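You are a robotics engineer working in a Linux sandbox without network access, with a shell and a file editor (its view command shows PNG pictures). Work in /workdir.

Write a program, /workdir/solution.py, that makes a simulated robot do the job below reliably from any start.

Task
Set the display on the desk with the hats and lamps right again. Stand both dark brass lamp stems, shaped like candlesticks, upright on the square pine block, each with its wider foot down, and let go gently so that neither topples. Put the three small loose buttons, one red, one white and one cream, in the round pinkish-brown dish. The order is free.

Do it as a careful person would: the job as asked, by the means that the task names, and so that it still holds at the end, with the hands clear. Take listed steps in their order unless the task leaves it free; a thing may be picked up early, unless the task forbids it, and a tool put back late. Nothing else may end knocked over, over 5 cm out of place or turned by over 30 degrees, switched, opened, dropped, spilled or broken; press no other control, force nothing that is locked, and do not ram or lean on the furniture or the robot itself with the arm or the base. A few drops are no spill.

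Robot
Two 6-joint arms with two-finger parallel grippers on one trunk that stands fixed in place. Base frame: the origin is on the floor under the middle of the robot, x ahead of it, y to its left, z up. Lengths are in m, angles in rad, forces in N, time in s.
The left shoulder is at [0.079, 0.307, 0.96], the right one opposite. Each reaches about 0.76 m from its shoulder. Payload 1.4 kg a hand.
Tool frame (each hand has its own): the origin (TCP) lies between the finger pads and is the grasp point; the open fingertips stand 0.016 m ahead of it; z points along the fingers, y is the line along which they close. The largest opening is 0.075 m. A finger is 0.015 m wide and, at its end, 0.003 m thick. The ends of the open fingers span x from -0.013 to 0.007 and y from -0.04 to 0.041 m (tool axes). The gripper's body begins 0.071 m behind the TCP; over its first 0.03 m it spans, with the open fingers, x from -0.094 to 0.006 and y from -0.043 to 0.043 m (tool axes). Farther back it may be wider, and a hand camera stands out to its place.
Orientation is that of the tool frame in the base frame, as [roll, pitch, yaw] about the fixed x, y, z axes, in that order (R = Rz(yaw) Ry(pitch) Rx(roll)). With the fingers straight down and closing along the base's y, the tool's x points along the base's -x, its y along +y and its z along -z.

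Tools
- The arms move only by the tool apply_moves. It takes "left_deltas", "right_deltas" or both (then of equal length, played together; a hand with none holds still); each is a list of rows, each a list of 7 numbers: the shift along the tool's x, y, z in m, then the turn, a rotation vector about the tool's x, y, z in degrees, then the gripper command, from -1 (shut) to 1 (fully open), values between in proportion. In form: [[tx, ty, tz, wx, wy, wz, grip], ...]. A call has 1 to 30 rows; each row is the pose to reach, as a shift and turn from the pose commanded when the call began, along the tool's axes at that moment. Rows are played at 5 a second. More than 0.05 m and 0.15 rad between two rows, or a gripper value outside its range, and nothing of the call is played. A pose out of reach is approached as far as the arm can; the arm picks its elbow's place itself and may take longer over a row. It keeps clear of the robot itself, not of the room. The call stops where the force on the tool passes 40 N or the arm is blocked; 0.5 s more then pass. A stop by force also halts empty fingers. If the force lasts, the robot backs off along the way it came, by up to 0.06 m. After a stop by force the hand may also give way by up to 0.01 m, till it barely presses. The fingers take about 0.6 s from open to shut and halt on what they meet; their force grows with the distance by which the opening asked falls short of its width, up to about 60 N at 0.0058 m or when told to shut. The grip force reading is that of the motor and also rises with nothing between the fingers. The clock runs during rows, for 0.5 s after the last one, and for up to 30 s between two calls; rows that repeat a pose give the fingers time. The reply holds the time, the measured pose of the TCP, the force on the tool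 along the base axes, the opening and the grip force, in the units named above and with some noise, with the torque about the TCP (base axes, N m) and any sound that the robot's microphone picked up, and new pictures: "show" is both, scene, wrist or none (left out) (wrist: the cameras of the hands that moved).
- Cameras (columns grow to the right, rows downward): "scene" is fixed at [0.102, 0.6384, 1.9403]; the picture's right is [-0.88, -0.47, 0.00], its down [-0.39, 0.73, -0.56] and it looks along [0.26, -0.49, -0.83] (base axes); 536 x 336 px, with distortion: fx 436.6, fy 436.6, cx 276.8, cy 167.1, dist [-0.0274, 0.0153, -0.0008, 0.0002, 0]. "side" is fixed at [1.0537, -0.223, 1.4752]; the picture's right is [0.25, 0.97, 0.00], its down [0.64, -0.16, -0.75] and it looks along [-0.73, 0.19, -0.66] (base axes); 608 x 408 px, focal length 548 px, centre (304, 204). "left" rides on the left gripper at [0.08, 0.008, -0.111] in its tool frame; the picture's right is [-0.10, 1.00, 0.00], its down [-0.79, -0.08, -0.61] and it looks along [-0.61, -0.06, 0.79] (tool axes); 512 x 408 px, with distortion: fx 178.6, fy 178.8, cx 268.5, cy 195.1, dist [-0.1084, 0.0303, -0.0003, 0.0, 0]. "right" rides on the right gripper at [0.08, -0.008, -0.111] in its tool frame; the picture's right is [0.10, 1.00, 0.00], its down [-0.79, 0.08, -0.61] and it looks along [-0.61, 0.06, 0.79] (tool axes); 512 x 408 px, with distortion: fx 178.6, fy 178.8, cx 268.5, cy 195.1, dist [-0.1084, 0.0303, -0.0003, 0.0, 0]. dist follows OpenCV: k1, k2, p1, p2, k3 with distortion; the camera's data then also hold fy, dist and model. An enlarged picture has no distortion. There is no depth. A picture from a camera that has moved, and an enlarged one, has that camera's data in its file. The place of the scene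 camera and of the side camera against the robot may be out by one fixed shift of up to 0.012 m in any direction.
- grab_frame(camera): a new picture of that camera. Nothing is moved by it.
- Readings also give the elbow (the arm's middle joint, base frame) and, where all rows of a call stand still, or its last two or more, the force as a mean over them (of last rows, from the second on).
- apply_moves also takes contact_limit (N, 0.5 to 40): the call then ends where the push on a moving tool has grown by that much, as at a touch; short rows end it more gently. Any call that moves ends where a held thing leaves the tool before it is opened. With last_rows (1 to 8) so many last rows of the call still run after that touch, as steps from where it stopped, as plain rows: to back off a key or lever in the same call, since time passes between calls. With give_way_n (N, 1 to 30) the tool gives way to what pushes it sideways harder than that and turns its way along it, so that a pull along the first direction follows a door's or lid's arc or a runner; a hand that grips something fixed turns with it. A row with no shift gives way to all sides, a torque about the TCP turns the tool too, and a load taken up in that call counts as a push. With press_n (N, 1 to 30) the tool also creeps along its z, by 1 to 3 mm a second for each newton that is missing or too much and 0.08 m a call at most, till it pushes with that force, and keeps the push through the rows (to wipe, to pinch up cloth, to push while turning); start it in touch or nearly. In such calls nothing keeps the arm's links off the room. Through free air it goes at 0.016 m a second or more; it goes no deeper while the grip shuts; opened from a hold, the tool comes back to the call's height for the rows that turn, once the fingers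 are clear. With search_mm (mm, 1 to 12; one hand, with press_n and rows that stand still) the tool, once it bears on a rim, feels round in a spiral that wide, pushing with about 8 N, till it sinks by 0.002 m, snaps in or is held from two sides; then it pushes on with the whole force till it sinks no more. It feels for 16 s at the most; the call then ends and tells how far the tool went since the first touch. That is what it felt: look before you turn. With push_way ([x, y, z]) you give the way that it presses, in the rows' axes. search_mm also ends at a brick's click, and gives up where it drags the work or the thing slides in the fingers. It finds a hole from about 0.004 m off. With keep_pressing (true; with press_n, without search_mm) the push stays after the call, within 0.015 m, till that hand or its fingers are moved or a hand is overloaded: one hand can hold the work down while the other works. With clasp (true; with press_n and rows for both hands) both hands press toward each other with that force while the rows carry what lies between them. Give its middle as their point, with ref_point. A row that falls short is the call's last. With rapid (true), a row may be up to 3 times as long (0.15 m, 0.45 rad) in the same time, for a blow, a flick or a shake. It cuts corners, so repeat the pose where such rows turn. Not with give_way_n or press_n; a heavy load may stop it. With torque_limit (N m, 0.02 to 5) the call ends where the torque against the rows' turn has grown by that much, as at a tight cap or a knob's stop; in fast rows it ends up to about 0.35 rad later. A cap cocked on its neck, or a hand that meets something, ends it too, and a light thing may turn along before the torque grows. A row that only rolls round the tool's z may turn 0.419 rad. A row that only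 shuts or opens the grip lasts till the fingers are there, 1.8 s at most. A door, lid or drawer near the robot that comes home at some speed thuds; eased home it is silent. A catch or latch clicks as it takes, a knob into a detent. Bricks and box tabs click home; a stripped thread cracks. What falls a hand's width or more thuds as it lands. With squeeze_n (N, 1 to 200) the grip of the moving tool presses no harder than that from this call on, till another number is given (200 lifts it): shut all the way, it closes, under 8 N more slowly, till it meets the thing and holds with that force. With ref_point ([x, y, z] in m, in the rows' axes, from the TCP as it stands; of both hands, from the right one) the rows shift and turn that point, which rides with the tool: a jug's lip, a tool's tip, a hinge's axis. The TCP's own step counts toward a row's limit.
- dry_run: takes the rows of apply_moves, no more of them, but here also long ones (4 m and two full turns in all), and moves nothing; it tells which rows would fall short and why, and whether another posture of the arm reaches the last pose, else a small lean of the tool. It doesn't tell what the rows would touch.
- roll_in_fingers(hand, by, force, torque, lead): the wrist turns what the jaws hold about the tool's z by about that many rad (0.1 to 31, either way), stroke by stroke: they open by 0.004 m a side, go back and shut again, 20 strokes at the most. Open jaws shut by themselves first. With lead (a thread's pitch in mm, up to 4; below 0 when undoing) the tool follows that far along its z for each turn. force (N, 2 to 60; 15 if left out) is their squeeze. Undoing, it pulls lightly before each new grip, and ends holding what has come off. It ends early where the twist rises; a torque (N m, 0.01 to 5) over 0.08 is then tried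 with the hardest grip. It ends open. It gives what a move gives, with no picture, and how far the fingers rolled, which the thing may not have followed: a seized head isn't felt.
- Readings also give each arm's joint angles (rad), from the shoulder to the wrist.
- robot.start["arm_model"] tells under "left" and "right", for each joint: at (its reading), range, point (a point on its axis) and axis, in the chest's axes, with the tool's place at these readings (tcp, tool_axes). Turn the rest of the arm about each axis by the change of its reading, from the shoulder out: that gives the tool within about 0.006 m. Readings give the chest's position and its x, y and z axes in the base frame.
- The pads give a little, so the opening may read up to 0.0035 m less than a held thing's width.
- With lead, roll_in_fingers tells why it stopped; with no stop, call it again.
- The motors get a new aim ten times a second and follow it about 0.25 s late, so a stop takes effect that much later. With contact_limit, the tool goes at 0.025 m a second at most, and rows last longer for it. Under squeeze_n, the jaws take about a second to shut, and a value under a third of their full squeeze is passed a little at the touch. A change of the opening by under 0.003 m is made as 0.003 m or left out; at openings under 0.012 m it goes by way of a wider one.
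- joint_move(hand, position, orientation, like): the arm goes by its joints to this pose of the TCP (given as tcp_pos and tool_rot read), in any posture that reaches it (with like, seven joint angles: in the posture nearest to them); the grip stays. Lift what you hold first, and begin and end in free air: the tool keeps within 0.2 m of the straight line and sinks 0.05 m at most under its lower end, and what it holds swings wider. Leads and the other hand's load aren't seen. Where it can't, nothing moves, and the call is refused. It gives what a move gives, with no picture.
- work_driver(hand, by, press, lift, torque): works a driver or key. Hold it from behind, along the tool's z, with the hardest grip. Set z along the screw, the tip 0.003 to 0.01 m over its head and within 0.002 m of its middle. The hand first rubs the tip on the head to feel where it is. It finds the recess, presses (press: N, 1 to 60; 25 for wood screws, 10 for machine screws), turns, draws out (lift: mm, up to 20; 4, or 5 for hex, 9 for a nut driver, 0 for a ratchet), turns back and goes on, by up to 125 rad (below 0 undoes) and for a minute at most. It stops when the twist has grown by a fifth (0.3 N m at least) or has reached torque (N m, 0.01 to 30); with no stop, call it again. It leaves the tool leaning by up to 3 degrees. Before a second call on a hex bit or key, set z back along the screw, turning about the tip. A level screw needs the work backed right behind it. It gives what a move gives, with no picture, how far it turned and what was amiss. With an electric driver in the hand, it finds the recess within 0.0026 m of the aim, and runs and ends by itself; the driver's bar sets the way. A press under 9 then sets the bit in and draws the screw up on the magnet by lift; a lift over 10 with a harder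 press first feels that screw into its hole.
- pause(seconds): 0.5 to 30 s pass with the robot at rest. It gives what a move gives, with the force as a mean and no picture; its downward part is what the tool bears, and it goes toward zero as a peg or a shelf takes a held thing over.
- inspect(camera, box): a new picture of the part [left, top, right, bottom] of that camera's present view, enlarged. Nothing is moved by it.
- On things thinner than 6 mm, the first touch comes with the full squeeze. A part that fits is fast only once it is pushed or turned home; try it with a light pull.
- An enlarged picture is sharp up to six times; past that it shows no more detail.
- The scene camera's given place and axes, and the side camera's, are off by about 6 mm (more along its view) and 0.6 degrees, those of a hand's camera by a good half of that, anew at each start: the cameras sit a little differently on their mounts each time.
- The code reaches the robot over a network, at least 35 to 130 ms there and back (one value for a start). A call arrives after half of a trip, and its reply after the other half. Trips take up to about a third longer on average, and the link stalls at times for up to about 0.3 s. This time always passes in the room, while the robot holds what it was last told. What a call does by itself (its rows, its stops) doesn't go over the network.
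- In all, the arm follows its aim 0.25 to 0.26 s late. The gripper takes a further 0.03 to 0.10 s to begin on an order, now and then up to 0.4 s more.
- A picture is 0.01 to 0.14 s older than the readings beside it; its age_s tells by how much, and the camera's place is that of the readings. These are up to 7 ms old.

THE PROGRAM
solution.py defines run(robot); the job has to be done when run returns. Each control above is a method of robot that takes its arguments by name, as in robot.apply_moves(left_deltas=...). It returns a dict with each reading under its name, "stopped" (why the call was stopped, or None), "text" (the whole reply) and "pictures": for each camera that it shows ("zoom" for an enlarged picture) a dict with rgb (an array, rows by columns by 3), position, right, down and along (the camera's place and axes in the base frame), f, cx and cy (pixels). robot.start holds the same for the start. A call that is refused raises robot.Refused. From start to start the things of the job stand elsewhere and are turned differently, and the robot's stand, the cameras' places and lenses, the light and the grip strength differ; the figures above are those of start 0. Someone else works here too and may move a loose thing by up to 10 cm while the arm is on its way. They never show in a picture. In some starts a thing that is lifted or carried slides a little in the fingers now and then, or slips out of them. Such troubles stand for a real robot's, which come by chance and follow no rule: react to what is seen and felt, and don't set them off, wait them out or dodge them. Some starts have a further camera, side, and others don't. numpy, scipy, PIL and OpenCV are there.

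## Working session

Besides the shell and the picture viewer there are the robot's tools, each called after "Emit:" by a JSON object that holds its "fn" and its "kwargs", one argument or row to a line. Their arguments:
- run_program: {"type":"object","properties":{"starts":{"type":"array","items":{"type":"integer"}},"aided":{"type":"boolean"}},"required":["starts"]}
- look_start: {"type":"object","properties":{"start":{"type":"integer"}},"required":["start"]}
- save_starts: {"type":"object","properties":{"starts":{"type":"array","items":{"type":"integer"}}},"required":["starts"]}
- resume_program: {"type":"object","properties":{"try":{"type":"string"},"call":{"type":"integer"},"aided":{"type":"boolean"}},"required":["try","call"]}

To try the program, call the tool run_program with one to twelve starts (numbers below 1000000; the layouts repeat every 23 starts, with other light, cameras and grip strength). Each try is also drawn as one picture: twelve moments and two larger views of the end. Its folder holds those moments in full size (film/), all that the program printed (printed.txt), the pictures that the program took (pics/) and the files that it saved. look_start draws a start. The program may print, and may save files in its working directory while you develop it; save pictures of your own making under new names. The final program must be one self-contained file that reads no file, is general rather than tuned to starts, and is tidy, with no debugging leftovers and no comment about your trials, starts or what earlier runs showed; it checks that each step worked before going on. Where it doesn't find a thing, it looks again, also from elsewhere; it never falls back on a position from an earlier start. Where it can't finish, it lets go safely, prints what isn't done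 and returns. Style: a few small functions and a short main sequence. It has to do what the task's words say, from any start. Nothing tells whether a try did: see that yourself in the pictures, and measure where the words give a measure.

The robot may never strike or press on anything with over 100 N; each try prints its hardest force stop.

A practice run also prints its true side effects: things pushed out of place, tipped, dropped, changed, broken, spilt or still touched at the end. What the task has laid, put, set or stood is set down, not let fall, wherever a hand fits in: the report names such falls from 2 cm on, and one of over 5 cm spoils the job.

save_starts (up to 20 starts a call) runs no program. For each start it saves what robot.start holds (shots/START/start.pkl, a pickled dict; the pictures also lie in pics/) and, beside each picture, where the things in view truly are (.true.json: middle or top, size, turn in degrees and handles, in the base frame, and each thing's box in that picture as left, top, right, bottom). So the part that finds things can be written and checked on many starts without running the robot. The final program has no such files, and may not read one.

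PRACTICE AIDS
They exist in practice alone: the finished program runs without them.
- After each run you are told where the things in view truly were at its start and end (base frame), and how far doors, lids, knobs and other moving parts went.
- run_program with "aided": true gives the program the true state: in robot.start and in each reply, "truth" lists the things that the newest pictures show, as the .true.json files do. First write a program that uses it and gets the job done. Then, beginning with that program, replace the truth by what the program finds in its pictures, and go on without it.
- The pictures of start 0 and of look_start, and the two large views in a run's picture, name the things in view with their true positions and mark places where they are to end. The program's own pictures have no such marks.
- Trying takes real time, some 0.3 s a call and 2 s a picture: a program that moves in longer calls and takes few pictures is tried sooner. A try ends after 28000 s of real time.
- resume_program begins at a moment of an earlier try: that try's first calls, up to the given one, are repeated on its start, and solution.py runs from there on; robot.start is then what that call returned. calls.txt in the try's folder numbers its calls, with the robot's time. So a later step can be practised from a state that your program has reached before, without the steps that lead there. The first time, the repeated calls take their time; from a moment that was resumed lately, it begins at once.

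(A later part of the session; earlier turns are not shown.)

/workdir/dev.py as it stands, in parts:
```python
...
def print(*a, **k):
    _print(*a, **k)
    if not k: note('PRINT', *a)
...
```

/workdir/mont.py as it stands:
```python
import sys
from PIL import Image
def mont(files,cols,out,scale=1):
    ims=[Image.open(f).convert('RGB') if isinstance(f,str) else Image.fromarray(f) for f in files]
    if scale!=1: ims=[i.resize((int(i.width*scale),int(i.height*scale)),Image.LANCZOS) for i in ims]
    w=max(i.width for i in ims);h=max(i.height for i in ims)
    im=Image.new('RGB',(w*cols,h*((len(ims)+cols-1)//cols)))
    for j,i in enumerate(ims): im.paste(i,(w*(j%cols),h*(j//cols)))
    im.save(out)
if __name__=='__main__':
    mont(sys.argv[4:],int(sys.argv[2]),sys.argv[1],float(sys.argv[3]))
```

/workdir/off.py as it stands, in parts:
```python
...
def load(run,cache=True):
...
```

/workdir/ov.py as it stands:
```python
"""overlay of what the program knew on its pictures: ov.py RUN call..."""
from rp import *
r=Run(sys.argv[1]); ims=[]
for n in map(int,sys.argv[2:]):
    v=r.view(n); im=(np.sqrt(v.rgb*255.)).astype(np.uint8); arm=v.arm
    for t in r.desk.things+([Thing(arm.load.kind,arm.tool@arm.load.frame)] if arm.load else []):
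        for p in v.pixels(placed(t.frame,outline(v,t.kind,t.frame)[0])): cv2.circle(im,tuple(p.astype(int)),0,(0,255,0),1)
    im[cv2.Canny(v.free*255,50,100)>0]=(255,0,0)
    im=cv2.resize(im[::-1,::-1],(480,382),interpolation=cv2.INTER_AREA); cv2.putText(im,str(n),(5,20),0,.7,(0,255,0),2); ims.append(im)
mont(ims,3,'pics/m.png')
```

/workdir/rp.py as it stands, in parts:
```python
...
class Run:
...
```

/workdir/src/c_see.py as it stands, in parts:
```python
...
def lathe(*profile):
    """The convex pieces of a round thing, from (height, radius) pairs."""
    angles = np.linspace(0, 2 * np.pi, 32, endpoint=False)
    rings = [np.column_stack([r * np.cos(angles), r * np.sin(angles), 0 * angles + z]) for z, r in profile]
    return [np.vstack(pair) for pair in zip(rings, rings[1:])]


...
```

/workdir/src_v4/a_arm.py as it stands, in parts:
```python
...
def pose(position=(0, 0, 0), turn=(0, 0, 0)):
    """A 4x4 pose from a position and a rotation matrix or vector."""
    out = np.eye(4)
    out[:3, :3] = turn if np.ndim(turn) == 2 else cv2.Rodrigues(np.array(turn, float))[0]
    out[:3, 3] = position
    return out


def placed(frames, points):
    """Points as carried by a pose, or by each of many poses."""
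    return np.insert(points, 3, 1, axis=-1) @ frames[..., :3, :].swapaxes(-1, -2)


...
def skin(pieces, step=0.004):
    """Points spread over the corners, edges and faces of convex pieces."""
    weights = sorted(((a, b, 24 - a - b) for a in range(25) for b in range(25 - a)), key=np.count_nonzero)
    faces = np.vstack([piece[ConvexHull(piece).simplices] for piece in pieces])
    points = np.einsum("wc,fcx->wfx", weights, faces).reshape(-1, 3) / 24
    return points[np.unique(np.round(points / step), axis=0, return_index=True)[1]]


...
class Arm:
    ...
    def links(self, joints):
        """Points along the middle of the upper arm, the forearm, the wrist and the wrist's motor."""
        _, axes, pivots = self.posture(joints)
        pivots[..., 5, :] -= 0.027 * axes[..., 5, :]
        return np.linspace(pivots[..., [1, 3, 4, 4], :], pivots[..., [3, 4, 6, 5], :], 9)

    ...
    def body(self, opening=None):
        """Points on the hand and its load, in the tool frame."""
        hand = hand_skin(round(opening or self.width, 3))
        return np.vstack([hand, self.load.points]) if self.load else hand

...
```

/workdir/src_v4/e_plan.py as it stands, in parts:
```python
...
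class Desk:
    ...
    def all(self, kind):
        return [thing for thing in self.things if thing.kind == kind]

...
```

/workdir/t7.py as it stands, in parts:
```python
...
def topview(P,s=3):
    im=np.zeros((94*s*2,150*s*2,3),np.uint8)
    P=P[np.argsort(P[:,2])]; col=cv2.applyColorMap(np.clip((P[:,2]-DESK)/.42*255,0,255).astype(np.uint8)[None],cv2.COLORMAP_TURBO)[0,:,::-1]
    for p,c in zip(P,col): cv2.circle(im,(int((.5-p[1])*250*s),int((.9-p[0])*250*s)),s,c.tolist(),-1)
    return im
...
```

```bash
cd /workdir; for s in 52 58 66; do echo == $s; grep -B7 "PRINT.*block is not seen" runs/016_start$s/log.txt | grep -v "reach miss" | sed 's/  */ /g' | cut -c1-200; done
```

```text
== 52
645 1672s reach/_dropping l 4 [422.9 -16.8 883. ] h-67 t84.3 l-1.0 w34.0 g32 [-3 -1 1] 
646 1673s reach/_dropping l 2 [425.6 -18.3 873.5] h-67 t84.9 l-0.3 w34.0 g32 [-1 1 1] 
647 1674s reach/_dropping l 2 [426.3 -17.7 871.1] h-67 t85.2 l0.5 w34.0 g33 [-1 1 2] 
648 1676s put/touch_down l 6 [427.7 -19.6 870.8] h-68 t86.9 l1.7 w34.0 g32 [-3 1 3] 
649 true brass stem [431. -17. 868.] tilt 2
 best_fit sight block shift [8.2 9.7 1.8] m0.54 (0s)
PRINT Looking again: the block is not seen where it was
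== 58
257 694s reach/_dropping l 4 [450.6 32.7 887.2] h-15 t84.9 l0.8 w34.6 g35 [ 1 0 -1] 
258 694s reach/_dropping l 2 [448.5 34.3 877.2] h-15 t84.9 l0.7 w34.6 g35 [0 0 1] 
259 696s reach/_dropping l 2 [448.7 36.3 875.3] h-15 t85.3 l-0.2 w34.6 g35 [0 0 2] 
260 697s put/touch_down l 6 [448.3 35.1 870.4] h-15 t86.8 l-1.0 w34.6 g35 [-2 2 3] 
261 true brass stem [457. 32. 868.] tilt 1
 best_fit sight block shift [-5. -5. -3.8] m0.00 (0s)
PRINT Looking again: the block is not seen where it was
--
311 844s reach/_dropping l 4 [453.8 29.3 884.7] h-15 t85.0 l1.1 w34.6 g33 [0 2 1] 
312 845s reach/_dropping l 2 [450.6 28.8 876.9] h-15 t85.0 l0.0 w34.6 g32 [2 0 0] 
313 846s reach/_dropping l 2 [448.4 28.7 872.7] h-15 t84.9 l0.1 w34.6 g32 [ 1 -1 0] 
314 848s put/touch_down l 6 [448.5 28.2 868.7] h-15 t86.5 l-0.8 w34.6 g32 [-2 2 3] 
315 true brass stem [454. 27. 868.] tilt 1
 best_fit sight block shift [-5. -5. -3.8] m0.00 (0s)
PRINT Looking again: the block is not seen where it was
== 66
 best_fit check_load stem shift [ 2. 0.5 -3.8] m0.84 (0s)
111 275s reach/_dropping l 4 [494.3 -9.7 881.9] h-36 t84.2 l0.1 w34.8 g35 [-1 0 1] 
112 276s reach/_dropping l 2 [492.1 -7.1 870.7] h-36 t84.7 l0.1 w34.8 g35 [0 0 0] 
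113 278s put/touch_down l 6 [493.2 -7.4 869.2] h-36 t87.0 l0.2 w34.8 g35 [-3 2 2] 
114 true brass stem [499. -5. 868.] tilt 1
 best_fit sight block shift [ 7.1 -1.7 0.1] m0.53 (0s)
PRINT Looking again: the block is not seen where it was
```

```bash
cd /workdir && grep -B22 -A12 "PRINT.*did not come down" runs/016_start46/log.txt | sed 's/  */ /g' | cut -c1-260; cat resume.py; cat off.py; cat t46.py
```

```text
129 266s reach/_dropping r 2 [ 415.8 -118. 793.4] h46 t41.2 l0.1 w67.1 g0 [-3 -1 2] 
 reach miss [ 0.4 0.1 -0.6] [-0.1 0.1 -0.1] (6s)
130 268s take/grip r 3 [ 416.7 -117.3 793.6] h46 t41.4 l0.1 w35.9 g35 [-2 -1 1] 
131 270s withdraw/_dropping r 6 [ 406.4 -122.1 833.2] h46 t38.6 l1.4 w35.9 g35 [-2 0 -5] 
132 true brass stem [ 408. -123. 829.] tilt 90
 best_fit check_load stem shift [ 0.5 -3. -1.4] m0.73 (0s)
 best_put 0.65 (0s)
133 277s travel/_dropping r 17 [460.8 -60.1 901.1] h101 t-6.2 l-27.8 w35.9 g35 [-4 -5 -2] 
134 281s travel/_dropping r 17 [451.3 36.3 913.3] h156 t-49.3 l-0.6 w35.9 g35 [-2 -4 -2] 
135 true brass stem [458. 30. 907.] tilt 3
 best_fit sight block shift [-0.3 2.9 -0.8] m0.91 (0s)
136 true brass stem [458. 30. 907.] tilt 3
 best_fit check_load stem shift [ 1.2 2.4 -0.6] m0.71 (0s)
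137 282s reach/_dropping r 4 [451.9 40. 888.4] h156 t-49.6 l-0.3 w35.9 g36 [ 0 -1 0] 
138 283s reach/_dropping r 2 [449.5 39.8 877.6] h156 t-50.1 l0.2 w35.9 g36 [ 0 1 -1] 
139 284s reach/_dropping r 2 [449. 38.9 874.1] h156 t-50.1 l0.3 w35.9 g35 [0 0 0] 
 reach miss [0.6 0. 0.3] [-0.3 0. 0.2] (11s)
140 286s put/touch_down r 6 [447.6 38.9 873.3] h155 t-51.7 l-0.4 w35.9 g35 [0 0 1] 
141 true brass stem [454. 32. 868.] tilt 1
 best_fit sight block shift [ 1.8 1.9 -6.4] m0.89 (0s)
142 true brass stem [454. 32. 868.] tilt 1
 best_fit check_load stem shift [ 1. 2.4 -0.4] m0.71 (0s)
PRINT Looking again: the stem did not come down in its place
143 true brass stem [454. 32. 868.] tilt 1
 best_fit check_load stem shift [ 1.1 2.3 -0.6] m0.72 (0s)
144 292s put_back/touch_down r 25 [448. 39.7 872.2] h155 t-52.9 l-1.0 w35.9 g36 [-1 -1 3] 
145 295s release/grip r 8 [447.6 39.2 866.4] h155 t-52.7 l-0.9 w68.0 g0 [-1 -1 2] 
146 298s withdraw/_dropping r 14 [389.9 63.5 950.2] h155 t-52.4 l0.7 w68.0 g0 [ 0 -1 -2] 
 take_stock 16v block [488.1 35.6 759.6] up1.00 m0.81; dish [524.7 -92.5 759.4] up1.00 m0.75; stem [527. 31.6 794.4] up1.00 m0.83; stem [452.7 33.9 794.8] up1.00 m0.75; button [ 597.9 -193.4 759.6] up1.00 m0.96; button [ 565.3 -327.3 759.5] up1.00 m0.91; butto
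 best_take button right [ 528.6 -213.5 774.5] h-3 t10.0 l0.0 rate 0.98 (19s)
174 373s take/grip r 3 [ 328.1 -217. 996.2] h-1 t4.5 l-3.2 w37.8 g0 [-1 0 0] 
175 377s travel/_dropping r 17 [ 519.5 -214.5 820. ] h-3 t9.2 l-0.6 w37.8 g0 [-7 0 0] 
176 true red button [ 530. -218. 762.] tilt 0
 best_fit sight button shift [ 0.7 -0.6 0. ] m0.97 (0s)
177 378s reach/_dropping r 4 [ 531. -212.2 795.6] h-3 t11.1 l-0.0 w37.8 g0 [0 0 1] 

# dev shim for resume_program: the first start's pictures and arm model, the present readings
import base64, zlib
_init = Rec.__init__
def _resumed(s, r):
    _init(s, r)
    s.start = {**r.start, **pickle.loads(zlib.decompress(base64.b64decode(_FIRST)))}
Rec.__init__ = _resumed
import pickle,time,sys,glob,os
import numpy as np
np.set_printoptions(precision=2,suppress=True,linewidth=200)
for f in sorted(glob.glob('/workdir/src/*.py')): exec(compile(open(f).read(),f,'exec'))
from mont import mont
def load(run,cache=True):
    start,log=pickle.load(open(f'{run}/log.pkl','rb'))
    class R: pass
    R.start=start
    arms={s:Arm(R,s) for s in('right','left')}; views=[]
    for side,reply,pic in [(s,start,start['pictures'][s]) for s in arms]+log:
        arms[side].reply=reply; views.append(View(arms[side],pic))
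    cf='cache/'+os.path.basename(run)+'.pkl'
    if cache and os.path.exists(cf):
        for a,e in zip(arms.values(),pickle.load(open(cf,'rb'))): a.set_errors(e)
        for v in views: v.locate()
    else:
        t=time.time(); q=calibrate(list(arms.values()),views); print(run,q,round(time.time()-t))
        os.makedirs('cache',exist_ok=True); pickle.dump([a.errors for a in arms.values()],open(cf,'wb'))
    return arms,views,start.get('truth')
def truths(T):
    out=[]
    for t in T:
        for k,n in(('button','button'),('dish','dish'),('block','plinth'),('stem','stem')):
            if n in t['name']: out.append((k,pose([*t['centre'][:2],t['foot_top_z'][0]],[0,0,np.radians(t['yaw'])]),t['name']))
    return sorted(out,key=lambda o:o[0])
"""how many randomly toppled stems can be taken and stood up"""
from rp import *
np.set_printoptions(precision=2); rng=np.random.default_rng(0)
for run in sys.argv[1:]:
    r=Run('runs/'+run); d=r.at(10**6); first=max(d.all('stem'),key=lambda t:t.frame[0,3]); d=r.at(r.snaps[0]['n']); stems=d.all('stem'); d.things=[t for t in d.things if t.kind!='stem']+[first]
    lie=pose([-0.02,0,0.0215],[0,1.607,0]); H=[h for h,_ in holds(Thing('stem',lie))]
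    puts=np.array([[best_put(d,arm,Thing('stem',np.linalg.inv(h)))[0] for h in H] for arm in d.arms]); out=[]; tree=d.obstacles(d.arms[0])
    while len(out)<14:
        s=stems[rng.integers(2)].frame; u=rng.uniform(0,.7); p=(1-u)*s[:3,3]+u*first.frame[:3,3]; h=rng.uniform(-np.pi,np.pi)
        st=Thing('stem',pose([*p[:2],DESK],h*UP)@lie)
        if tree.query(st.points)[0].min()<.004 or st.points[:,0].mean()<.33: continue
        R=np.array([[(d.rate(arm,T:=st.frame@spins(5)@hd,'stem',st)*comfort(arm,T)).max() for hd in H] for arm in d.arms])*puts
        out.append(f"{np.degrees(h):.0f}:{R.max():.2f}{'rl'[R.argmax()//5]}{R.argmax()%5}")
    print(run,*out,flush=True)
```

```bash
cd /workdir && export OMP_NUM_THREADS=1; python ov.py runs/016_start67 151 154 283 && cat dishtrack.py && python dishtrack.py 2>&1 | tail -30 | cut -c1-220
```

```text
import sys,pickle,numpy as np
for run in sys.argv[1:]:
    start,calls,snaps=pickle.load(open(run+'/log.pkl','rb')); last={}
    for n,(name,k,rep) in enumerate(calls,1):
        for t in rep.get('truth') or []:
            if any(w in t['name'] for w in('stem','button')): continue
            c=np.array(t['centre']); l=last.setdefault(t['name'],c)
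            if np.linalg.norm(c-l)>.0025: print(run,n,t['name'],(c-l)*1000); last[t['name']]=c
```

View /workdir/pics/m.png

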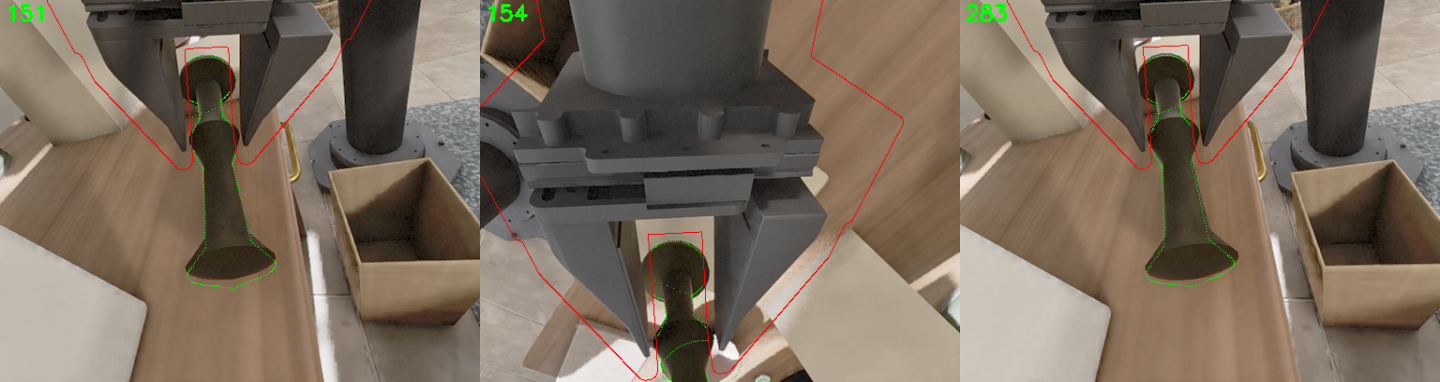

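```bash
cd /workdir && export OMP_NUM_THREADS=1; python dishtrack.py runs/013_* runs/014_* runs/016_* 2>&1 | tail -30 | cut -c1-160; grep -h "best_fit sight block" runs/01[456]_*/log.txt | awk '{print $(NF-1)}' | sort | uniq -c | head -12; grep -h "best_fit sight dish" runs/01[456]_*/log.txt | awk '{print $(NF-1)}' | sort | uniq -c | head -5; grep -h PRINT runs/01[45]_*/log.txt | cut -c1-90 | sed 's/row [0-9]*//' | sort | uniq -c
```

```text
runs/013_start19 245 pin dish [-3.  0.  0.]
runs/013_start20 195 pin dish [-3. -1.  0.]
runs/013_start22 146 bare shade frame [2. 4. 0.]
runs/013_start5 147 bare shade frame [ 6. -1.  2.]
runs/013_start5 148 bare shade frame [ 3. -1.  1.]
runs/013_start5 149 bare shade frame [-6.  0. -3.]
runs/014_start34 53 bare shade frame [ 4. -1.  0.]
runs/016_start48 330 bare shade frame [1. 4. 0.]
runs/016_start58 97 bare shade frame [3. 0. 0.]
runs/016_start58 99 square white lamp [ 2. -2.  0.]
runs/016_start58 99 bare shade frame [-23.  -4.   9.]
runs/016_start58 100 square white lamp [ 2. -3.  1.]
runs/016_start58 100 bare shade frame [ 5. -7.  1.]
runs/016_start58 101 square white lamp [-3.  3. -1.]
runs/016_start58 101 bare shade frame [-6.  3. -1.]
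runs/016_start58 102 bare shade frame [36. 14. -2.]
runs/016_start58 104 bare shade frame [-12.  -5.  -7.]
runs/016_start58 134 bare shade frame [-24.  -5.   9.]
runs/016_start58 136 bare shade frame [26.  1. -9.]
runs/016_start58 211 square white lamp [ 1. -3.  0.]
runs/016_start58 211 bare shade frame [-25.  -5.   9.]
runs/016_start58 212 bare shade frame [ 3. -3.  1.]
runs/016_start58 213 bare shade frame [1. 5. 0.]
runs/016_start58 214 bare shade frame [-4. -1. -1.]
runs/016_start58 230 bare shade frame [25.  5. -9.]
runs/016_start58 244 square white lamp [ 3. -3.  1.]
runs/016_start58 244 bare shade frame [-22.   0.  12.]
runs/016_start58 245 square white lamp [-4.  3. -1.]
runs/016_start58 245 bare shade frame [-7.  3. -1.]
runs/016_start58 254 bare shade frame [ 28.  -8. -11.]
      3 m0.00
      1 m0.43
      2 m0.45
      1 m0.53
      2 m0.54
      1 m0.62
      1 m0.63
      1 m0.66
      1 m0.69
      1 m0.70
      2 m0.71
      1 m0.72
      1 m0.63
      1 m0.70
      1 m0.71
      1 m0.72
      1 m0.73
      2 PRINT Looking again: stopped in  (left hand): the held thing left the tool; the comma
      1 PRINT Looking again: stopped in  (right hand): the held thing left the tool; the com
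      1 PRINT Looking again: stopped in  (right hand): the held thing left the tool; the comm
      3 PRINT Looking again: the block is not seen where it was
      4 PRINT Looking again: the button is not in the fingers
      8 PRINT Looking again: the button is not seen where it was
      1 PRINT Looking again: the stem has shifted in the fingers
     12 PRINT Looking again: the stem is not seen where it was
      8 PRINT Looking again: there is no room to take the button
      1 PRINT Not done: only 1 of 2 stems are in place at the block
```

```bash
cd /workdir && export OMP_NUM_THREADS=1; cat > t68.py <<'EOF'
from rp import *
for run in sys.argv[1:]:
    r=Run('runs/'+run); d=r.desk
    T={t['name']:t for t in r.start['truth']}
    if run==sys.argv[1]:
        for n,t in T.items(): print(n,t['centre'],t.get('size'),t['foot_top_z'],t['yaw'])
    t=T['bare shade frame']; c=np.array(t['centre']); F=d.fixtures
    near=F[np.linalg.norm(F[:,:2]-c[:2],axis=1)<0.16]
    print(run,c,t['foot_top_z'],[(round(z,2),int(((near[:,2]>z)&(near[:,2]<=z+.03)).sum())) for z in np.arange(.91,1.2,.03)])
EOF
python t68.py 016_start58 014_start34 016_start48 013_start22 013_start5 016_start67; cat t7.py | head -30
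```

```text
tarnished brass stem [0.395, -0.173, 0.832] [0.044, 0.042, 0.145] [0.76, 0.905] 4.0
pine lamp plinth [0.421, 0.032, 0.777] [0.13, 0.13, 0.035] [0.76, 0.795] -135.0
red button [0.427, -0.249, 0.762] [0.022, 0.022, 0.005] [0.76, 0.765] -126.0
pin dish [0.455, -0.097, 0.772] [0.1, 0.1, 0.024] [0.76, 0.784] -135.0
white button [0.456, -0.285, 0.762] [0.022, 0.022, 0.005] [0.76, 0.765] 180.0
cream button [0.54, -0.167, 0.762] [0.022, 0.022, 0.005] [0.76, 0.765] 166.0
needle book [0.332, -0.092, 0.767] [0.12, 0.09, 0.014] [0.76, 0.774] -125.0
sketch pad [0.311, -0.608, 0.959] [0.2, 0.26, 0.018] [0.95, 0.968] -127.0
black felt cloche [0.643, -0.262, 0.835] [0.2, 0.2, 0.15] [0.76, 0.91] -135.0
candle bulb [0.618, -0.038, 1.107] [0.034, 0.033, 0.083] [1.065, 1.148] -135.0
tapered stone lamp [0.618, -0.038, 0.912] [0.116, 0.116, 0.305] [0.76, 1.065] -135.0
yellow cloth roll [0.668, -0.477, 1.125] [0.076, 0.076, 0.41] [0.92, 1.33] -135.0
bare shade frame [0.705, 0.238, 1.061] [0.158, 0.158, 0.116] [1.002, 1.119] -135.0
016_start58 [0.7  0.24 1.06] [1.002, 1.119] [(np.float64(0.91), 435), (np.float64(0.94), 277), (np.float64(0.97), 142), (np.float64(1.0), 0), (np.float64(1.03), 0), (np.float64(1.06), 0), (np.float64(1.09), 0), (np.float64(1.12), 0), (np.float64(1.15), 0), (np.float64(1.18), 0)]
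from off import *
ims=[]
def topview(P,s=3):
    im=np.zeros((94*s*2,150*s*2,3),np.uint8)
    P=P[np.argsort(P[:,2])]; col=cv2.applyColorMap(np.clip((P[:,2]-DESK)/.42*255,0,255).astype(np.uint8)[None],cv2.COLORMAP_TURBO)[0,:,::-1]
    for p,c in zip(P,col): cv2.circle(im,(int((.5-p[1])*250*s),int((.9-p[0])*250*s)),s,c.tolist(),-1)
    return im
if __name__=='__main__':
  for run in ('runs/006_start1','runs/006_start14','runs/006_start11'):
    arms,views,T=load(run); t=time.time(); P,v,n=surfaces(views); print(n,time.time()-t)
    ims+=[topview(P[v>=k],2) for k in(3,5,8)]
  mont(ims,3,'pics/m.png')Traceback (most recent call last):
  File "/workdir/t68.py", line 7, in <module>
    t=T['bare shade frame']; c=np.array(t['centre']); F=d.fixtures
      ~^^^^^^^^^^^^^^^^^^^^
KeyError: 'bare shade frame'
```

View /workdir/runs/016_start58/film.png

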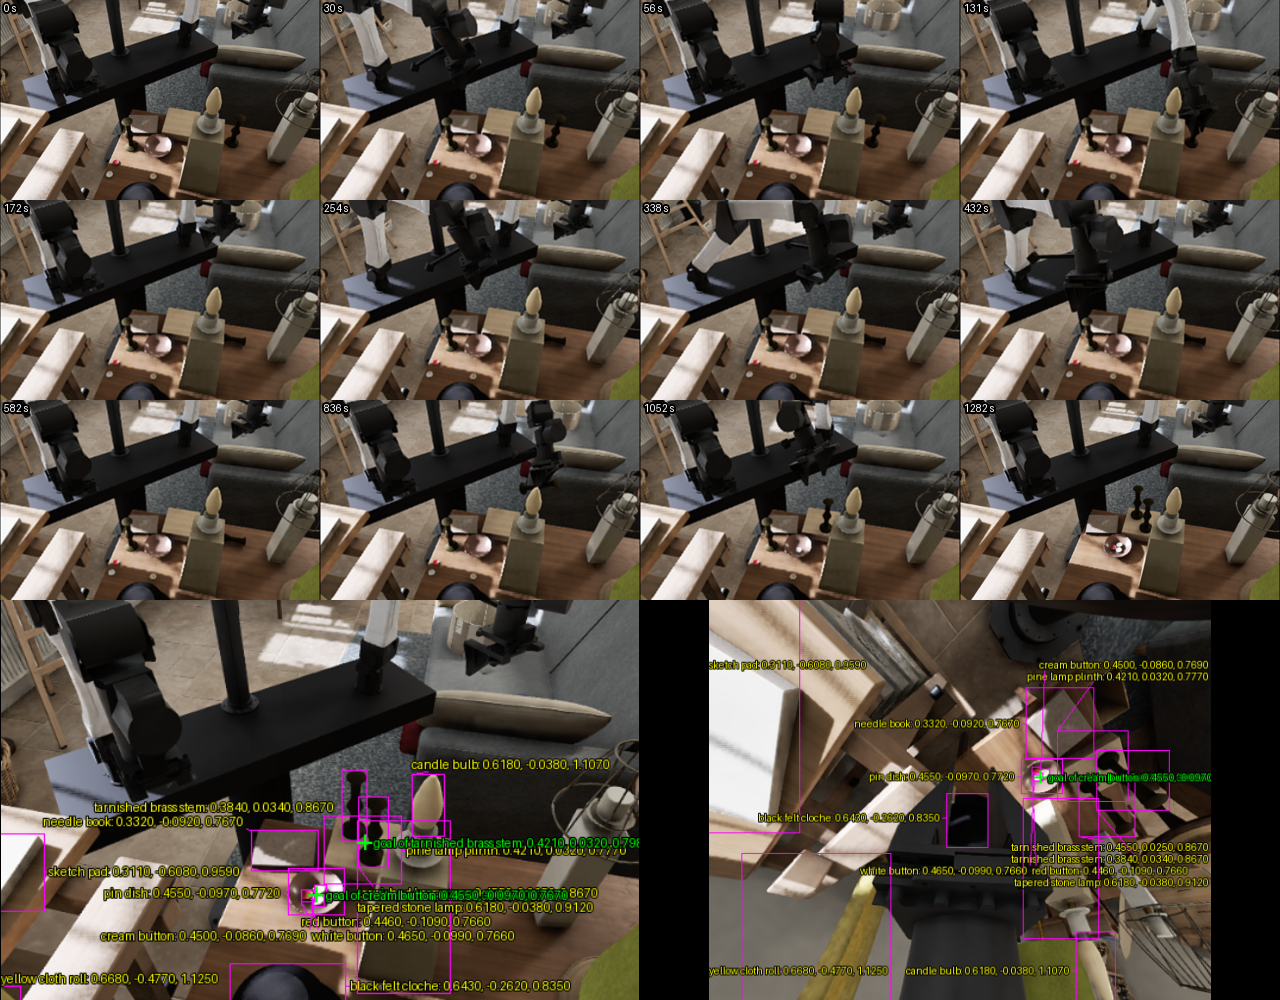

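```bash
cd /workdir && export OMP_NUM_THREADS=1
cat > t68.py <<'EOF'
from rp import *
np.set_printoptions(precision=3)
ims=[]
for run in sys.argv[1:]:
    r=Run(run); d=r.desk; T={}
    for rep in [r.start]+[c[2] for c in r.calls]:
        for t in rep.get('truth') or []: T.setdefault(t['name'],t)
    if 'bare shade frame' not in T: print(run,'none'); continue
    c=np.array(T['bare shade frame']['centre']); b=np.array(T['pine lamp plinth']['centre']); mine=d.all('block')[0].frame[:3,3]
    cm=c+(mine-b)*[1,1,0]
    ring=KDTree(placed(pose([*cm[:2],0]),skin(lathe((1.002,.079),(1.119,.05)),.006)))
    arm=d.arms[1]; best=[]
    for n,(name,k,rep) in enumerate(r.calls,1):
        if name=='apply_moves' and 'left_deltas' in k:
            arm.reply=rep; arm.load=None
            best.append((min(ring.query(placed(arm.tool,arm.body()))[0].min(),ring.query(arm.links(arm.joints))[0].min()-.042),n))
    F=d.fixtures; near=F[(np.linalg.norm(F[:,:2]-cm[:2],axis=1)<0.1)&(F[:,2]>.92)]
    w=T.get('square white lamp')
    print(run[5:],(c-b)[:2],'closest',[(round(x*1000),n) for x,n in sorted(best)[:2]],len(near),len(near) and (near.mean(0)-cm)[:2],len(near) and round(near[:,2].max(),2), w and w['size'])
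    im=topview(F,2); cv2.circle(im,(int((.5-cm[1])*500),int((.9-cm[0])*500)),40,(255,255,255),1); ims.append(im)
mont(ims[:9],3,'pics/m.png')
EOF
python t68.py runs/014_* runs/016_*
```

```text
014_start28 [0.284 0.206] closest [(60, 60), (63, 54)] 381 [0.016 0.008] 0.98 [0.062, 0.062, 0.29]
014_start33 [0.284 0.207] closest [(34, 60), (42, 53)] 711 [ 0.004 -0.012] 1.03 [0.062, 0.062, 0.29]
014_start34 [0.284 0.206] closest [(8, 53), (11, 55)] 699 [ 0.009 -0.002] 1.03 [0.062, 0.062, 0.29]
014_start37 [0.284 0.207] closest [(91, 96), (95, 97)] 105 [-0.01   0.009] 0.97 [0.062, 0.062, 0.29]
014_start38 [0.284 0.206] closest [(146, 128), (148, 33)] 1148 [0.02  0.001] 1.06 [0.062, 0.062, 0.29]
014_start39 [0.284 0.207] closest [(39, 63), (44, 56)] 69 [-0.008  0.016] 0.95 [0.062, 0.062, 0.29]
014_start40 [0.284 0.207] closest [(129, 59), (129, 58)] 134 [-0.016  0.022] 0.95 [0.062, 0.062, 0.29]
014_start41 [0.284 0.206] closest [(56, 62), (57, 56)] 550 [-0.005  0.016] 0.99 [0.062, 0.062, 0.29]
014_start42 [0.284 0.207] closest [(12, 311), (21, 312)] 407 [ 0.002 -0.007] 1.02 [0.062, 0.062, 0.29]
014_start45 [0.284 0.207] closest [(86, 60), (91, 58)] 129 [-0.003 -0.013] 1.03 [0.062, 0.062, 0.29]
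016_start46 [0.285 0.206] closest [(98, 60), (101, 58)] 699 [-0.017 -0.003] 1.04 [0.062, 0.062, 0.29]
016_start48 [0.284 0.207] closest [(17, 404), (18, 328)] 657 [ 0.016 -0.007] 0.99 [0.062, 0.062, 0.29]
016_start49 [0.284 0.206] closest [(85, 63), (91, 61)] 549 [-0.002  0.02 ] 0.99 [0.062, 0.062, 0.29]
016_start52 [0.284 0.206] closest [(26, 96), (26, 435)] 104 [0.002 0.016] 0.97 [0.062, 0.062, 0.29]
016_start58 [0.284 0.206] closest [(1, 102), (8, 213)] 655 [-0.006  0.004] 0.99 [0.062, 0.062, 0.29]
016_start59 [0.285 0.206] closest [(40, 257), (49, 99)] 202 [-0.017  0.006] 0.98 [0.062, 0.062, 0.29]
016_start66 [0.284 0.206] closest [(26, 95), (39, 97)] 245 [0.003 0.013] 0.96 [0.062, 0.062, 0.29]
016_start67 [0.226 0.147] closest [(19, 273), (24, 141)] 374 [-0.005  0.022] 0.98 [0.062, 0.062, 0.29]
```

View /workdir/pics/m.png

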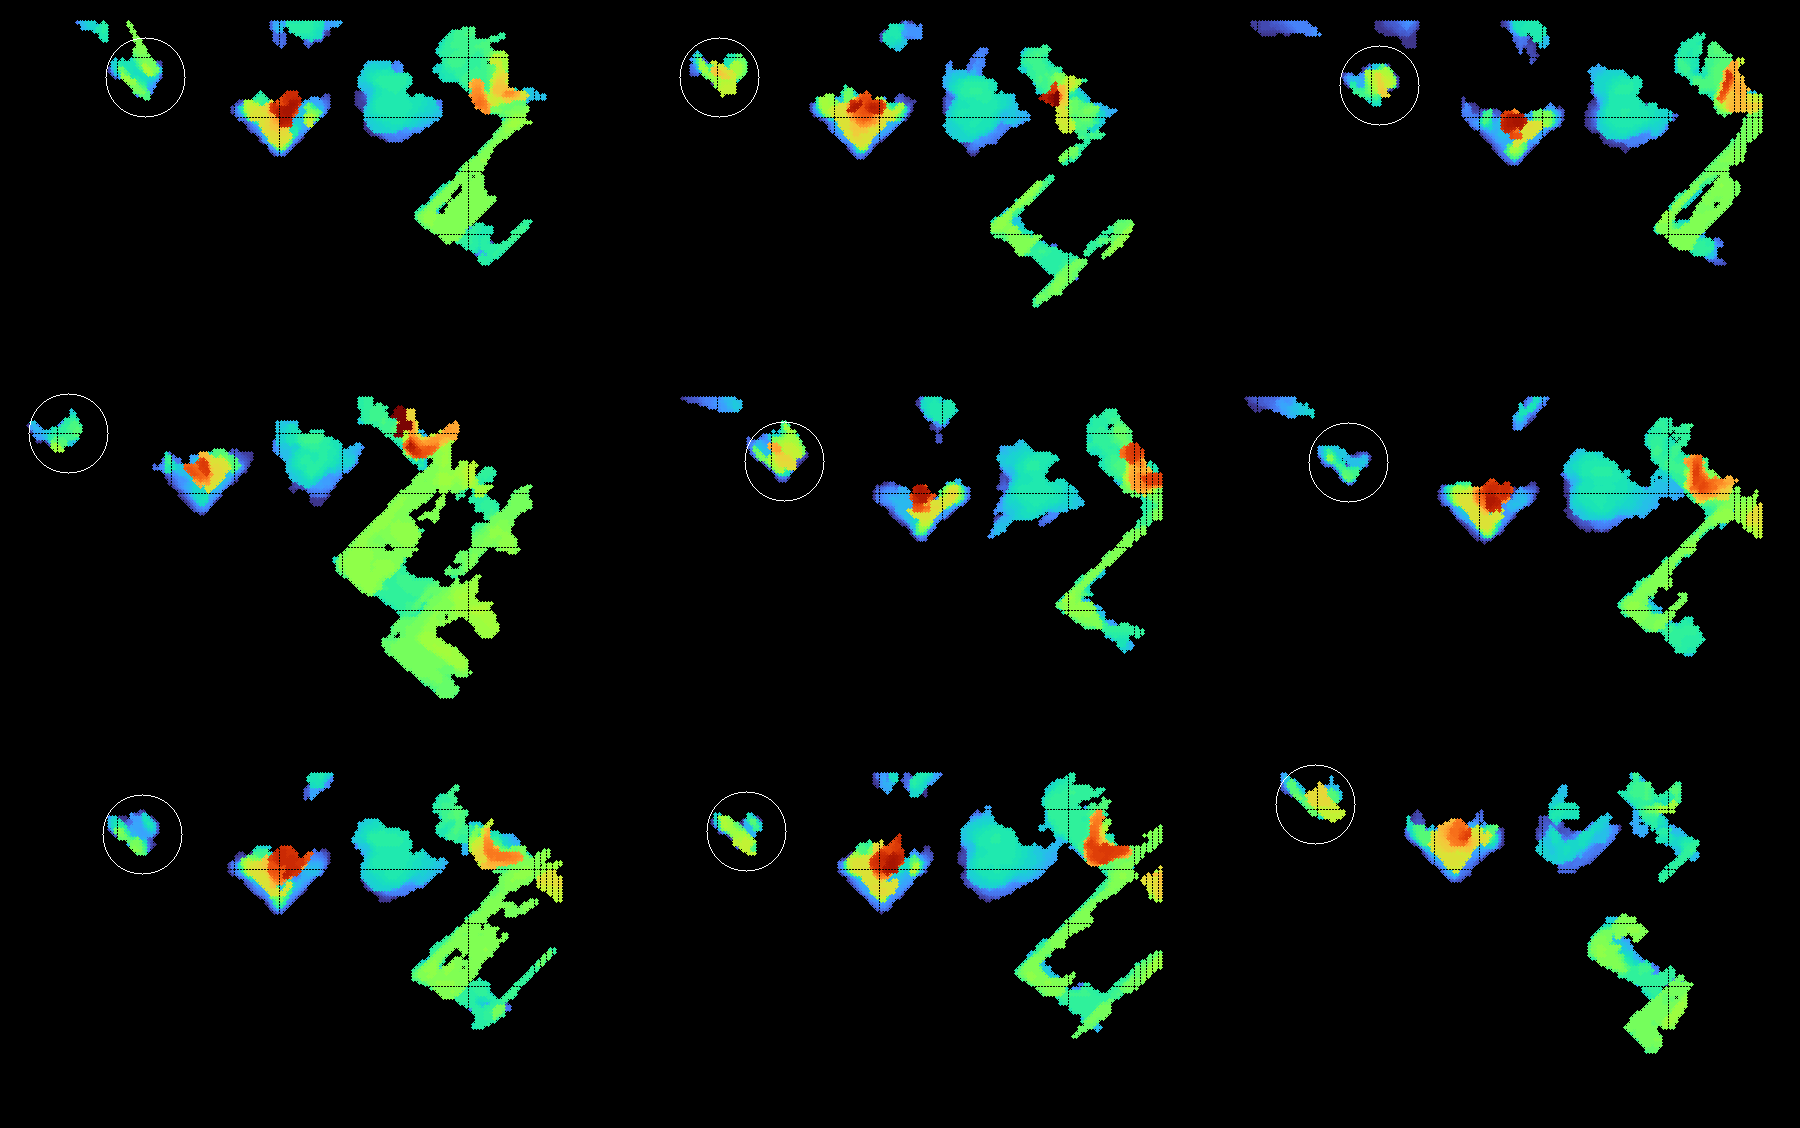

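```bash
cd /workdir && export OMP_NUM_THREADS=1; cat > t69.py <<'EOF'
from rp import *
np.set_printoptions(precision=0)
data=[]
for run in sorted(glob.glob('runs/01[3-6]_*')):
    try: r=Run(run)
    except Exception as e: print(run,e); continue
    d=r.desk; T={}
    for rep in [r.start]+[c[2] for c in r.calls]:
        for t in rep.get('truth') or []: T.setdefault(t['name'],t)
    mine=d.all('block')[0].frame[:3,3]
    off=np.array(T['bare shade frame']['centre'])-T['pine lamp plinth']['centre'] if T else np.array([.284,.206,0])
    data.append((run,d.fixtures,(mine+off)[:2]))
pickle.dump(data,open('cache/lamps.pkl','wb'))
EOF
python t69.py; cat > t70.py <<'EOF'
import pickle,numpy as np
np.set_printoptions(precision=0,suppress=True,linewidth=200)
D=pickle.load(open('cache/lamps.pkl','rb'))
for z in (.84,.87,.9):
  for name,f in (('median',lambda L:np.median(L,0)),('mean',lambda L:L.mean(0)),('mid',lambda L:np.percentile(L,[3,97],axis=0).mean(0))):
    E=[]
    for run,F,c in D:
        tall=F[F[:,2]>z]; L=tall[tall[:,1]>tall[:,1].max()-.12]; E.append((f(L)[:2]-c)*1000)
    E=np.array(E); n=np.hypot(*(E-np.median(E,0)).T); o=np.argsort(-n)[:4]
    print(z,name,np.median(E,0),np.percentile(n,[50,90]),[(D[i][0][5:],E[i]) for i in o])
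EOF
python t70.py
```

```text
0.84 median [8. 7.] [14. 40.] [('015_start103', array([ 94., 101.])), ('013_start17', array([19., 54.])), ('014_start39', array([25., 46.])), ('013_start4', array([14., 49.]))]
0.84 mean [ 8. 10.] [13. 57.] [('015_start103', array([67., 93.])), ('013_start17', array([40., 72.])), ('014_start39', array([48., 64.])), ('013_start7', array([52., 50.]))]
0.84 mid [ 7. 16.] [13. 80.] [('015_start103', array([61., 95.])), ('014_start39', array([61., 79.])), ('013_start17', array([49., 87.])), ('013_start1', array([54., 82.]))]
0.87 median [3. 7.] [12. 20.] [('014_start45', array([ -2., -21.])), ('016_start48', array([ 20., -10.])), ('013_start13', array([-17.,  11.])), ('016_start46', array([-14.,  -4.]))]
0.87 mean [2. 7.] [10. 20.] [('014_start45', array([ -1., -21.])), ('014_start28', array([17., 28.])), ('013_start13', array([-17.,  17.])), ('016_start48', array([17., -8.]))]
0.87 mid [ 4. 11.] [11. 25.] [('014_start28', array([36., 49.])), ('013_start7', array([44., 28.])), ('014_start39', array([36., 34.])), ('013_start17', array([22., 45.]))]
0.9 median [-1.  6.] [13. 22.] [('013_start5', array([29.,  5.])), ('016_start48', array([ 20., -10.])), ('014_start38', array([23., -2.])), ('013_start13', array([-23.,  11.]))]
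0.9 mean [1. 7.] [11. 22.] [('014_start45', array([ -3., -17.])), ('013_start5', array([24.,  6.])), ('013_start13', array([-21.,  14.])), ('015_start109', array([-7., 28.]))]
0.9 mid [1. 8.] [ 9. 20.] [('014_start28', array([27., 29.])), ('014_start45', array([ -2., -24.])), ('014_start38', array([23.,  1.])), ('015_start109', array([-5., 28.]))]
```

```bash
cd /workdir && export OMP_NUM_THREADS=1; rm -rf src_v5; cp -r src src_v5; cat ed.py; python t46.py 016_start58 016_start48 > o1.txt 2>&1 & python t46.py 016_start52 016_start67 > o2.txt 2>&1; wait; cat o1.txt o2.txt
```

```text
def sub(p,*pairs):
    p='/workdir/'+p; s=open(p).read()
    for a,b in pairs:
        assert s.count(a)==1,(p,a,s.count(a)); s=s.replace(a,b)
    open(p,'w').write(s)
def between(path,a,b,new):
    s=open(path).read(); i=s.index(a); j=s.index(b,i) if b else len(s); open(path,'w').write(s[:i]+new+s[j:])
016_start58 113:0.21l2 129:0.72l3 -28:0.00r0 61:0.24l4 42:0.21l1 54:0.36l1 140:0.60l3 44:0.00r0 120:0.22r1 136:0.72l3 109:0.70l3 155:0.45l4 79:0.38l0 93:0.29l3
016_start48 -34:0.25r1 -154:0.69r3 133:0.69r0 121:0.51r0 -121:0.32r4 -109:0.26r4 -136:0.63r3 -64:0.15r4 -114:0.23r4 -177:0.69r3 -156:0.67r3 -135:0.60r3 -115:0.29r4 128:0.59r0
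016_start52 113:0.41r1 129:0.47l2 -28:0.00r0 61:0.39l1 44:0.22l1 120:0.44r2 136:0.04l3 -59:0.36r4 -147:0.70r3 109:0.51l2 79:0.54l0 93:0.21r1 116:0.57l2 131:0.12l2
016_start67 137:0.47l3 -129:0.42r3 98:0.55l2 28:0.00r0 -154:0.43r3 133:0.71r0 111:0.67l2 121:0.66r0 -50:0.42r1 96:0.58l0 -9:0.00r0 -27:0.00r0 156:0.14l3 32:0.00r0
```

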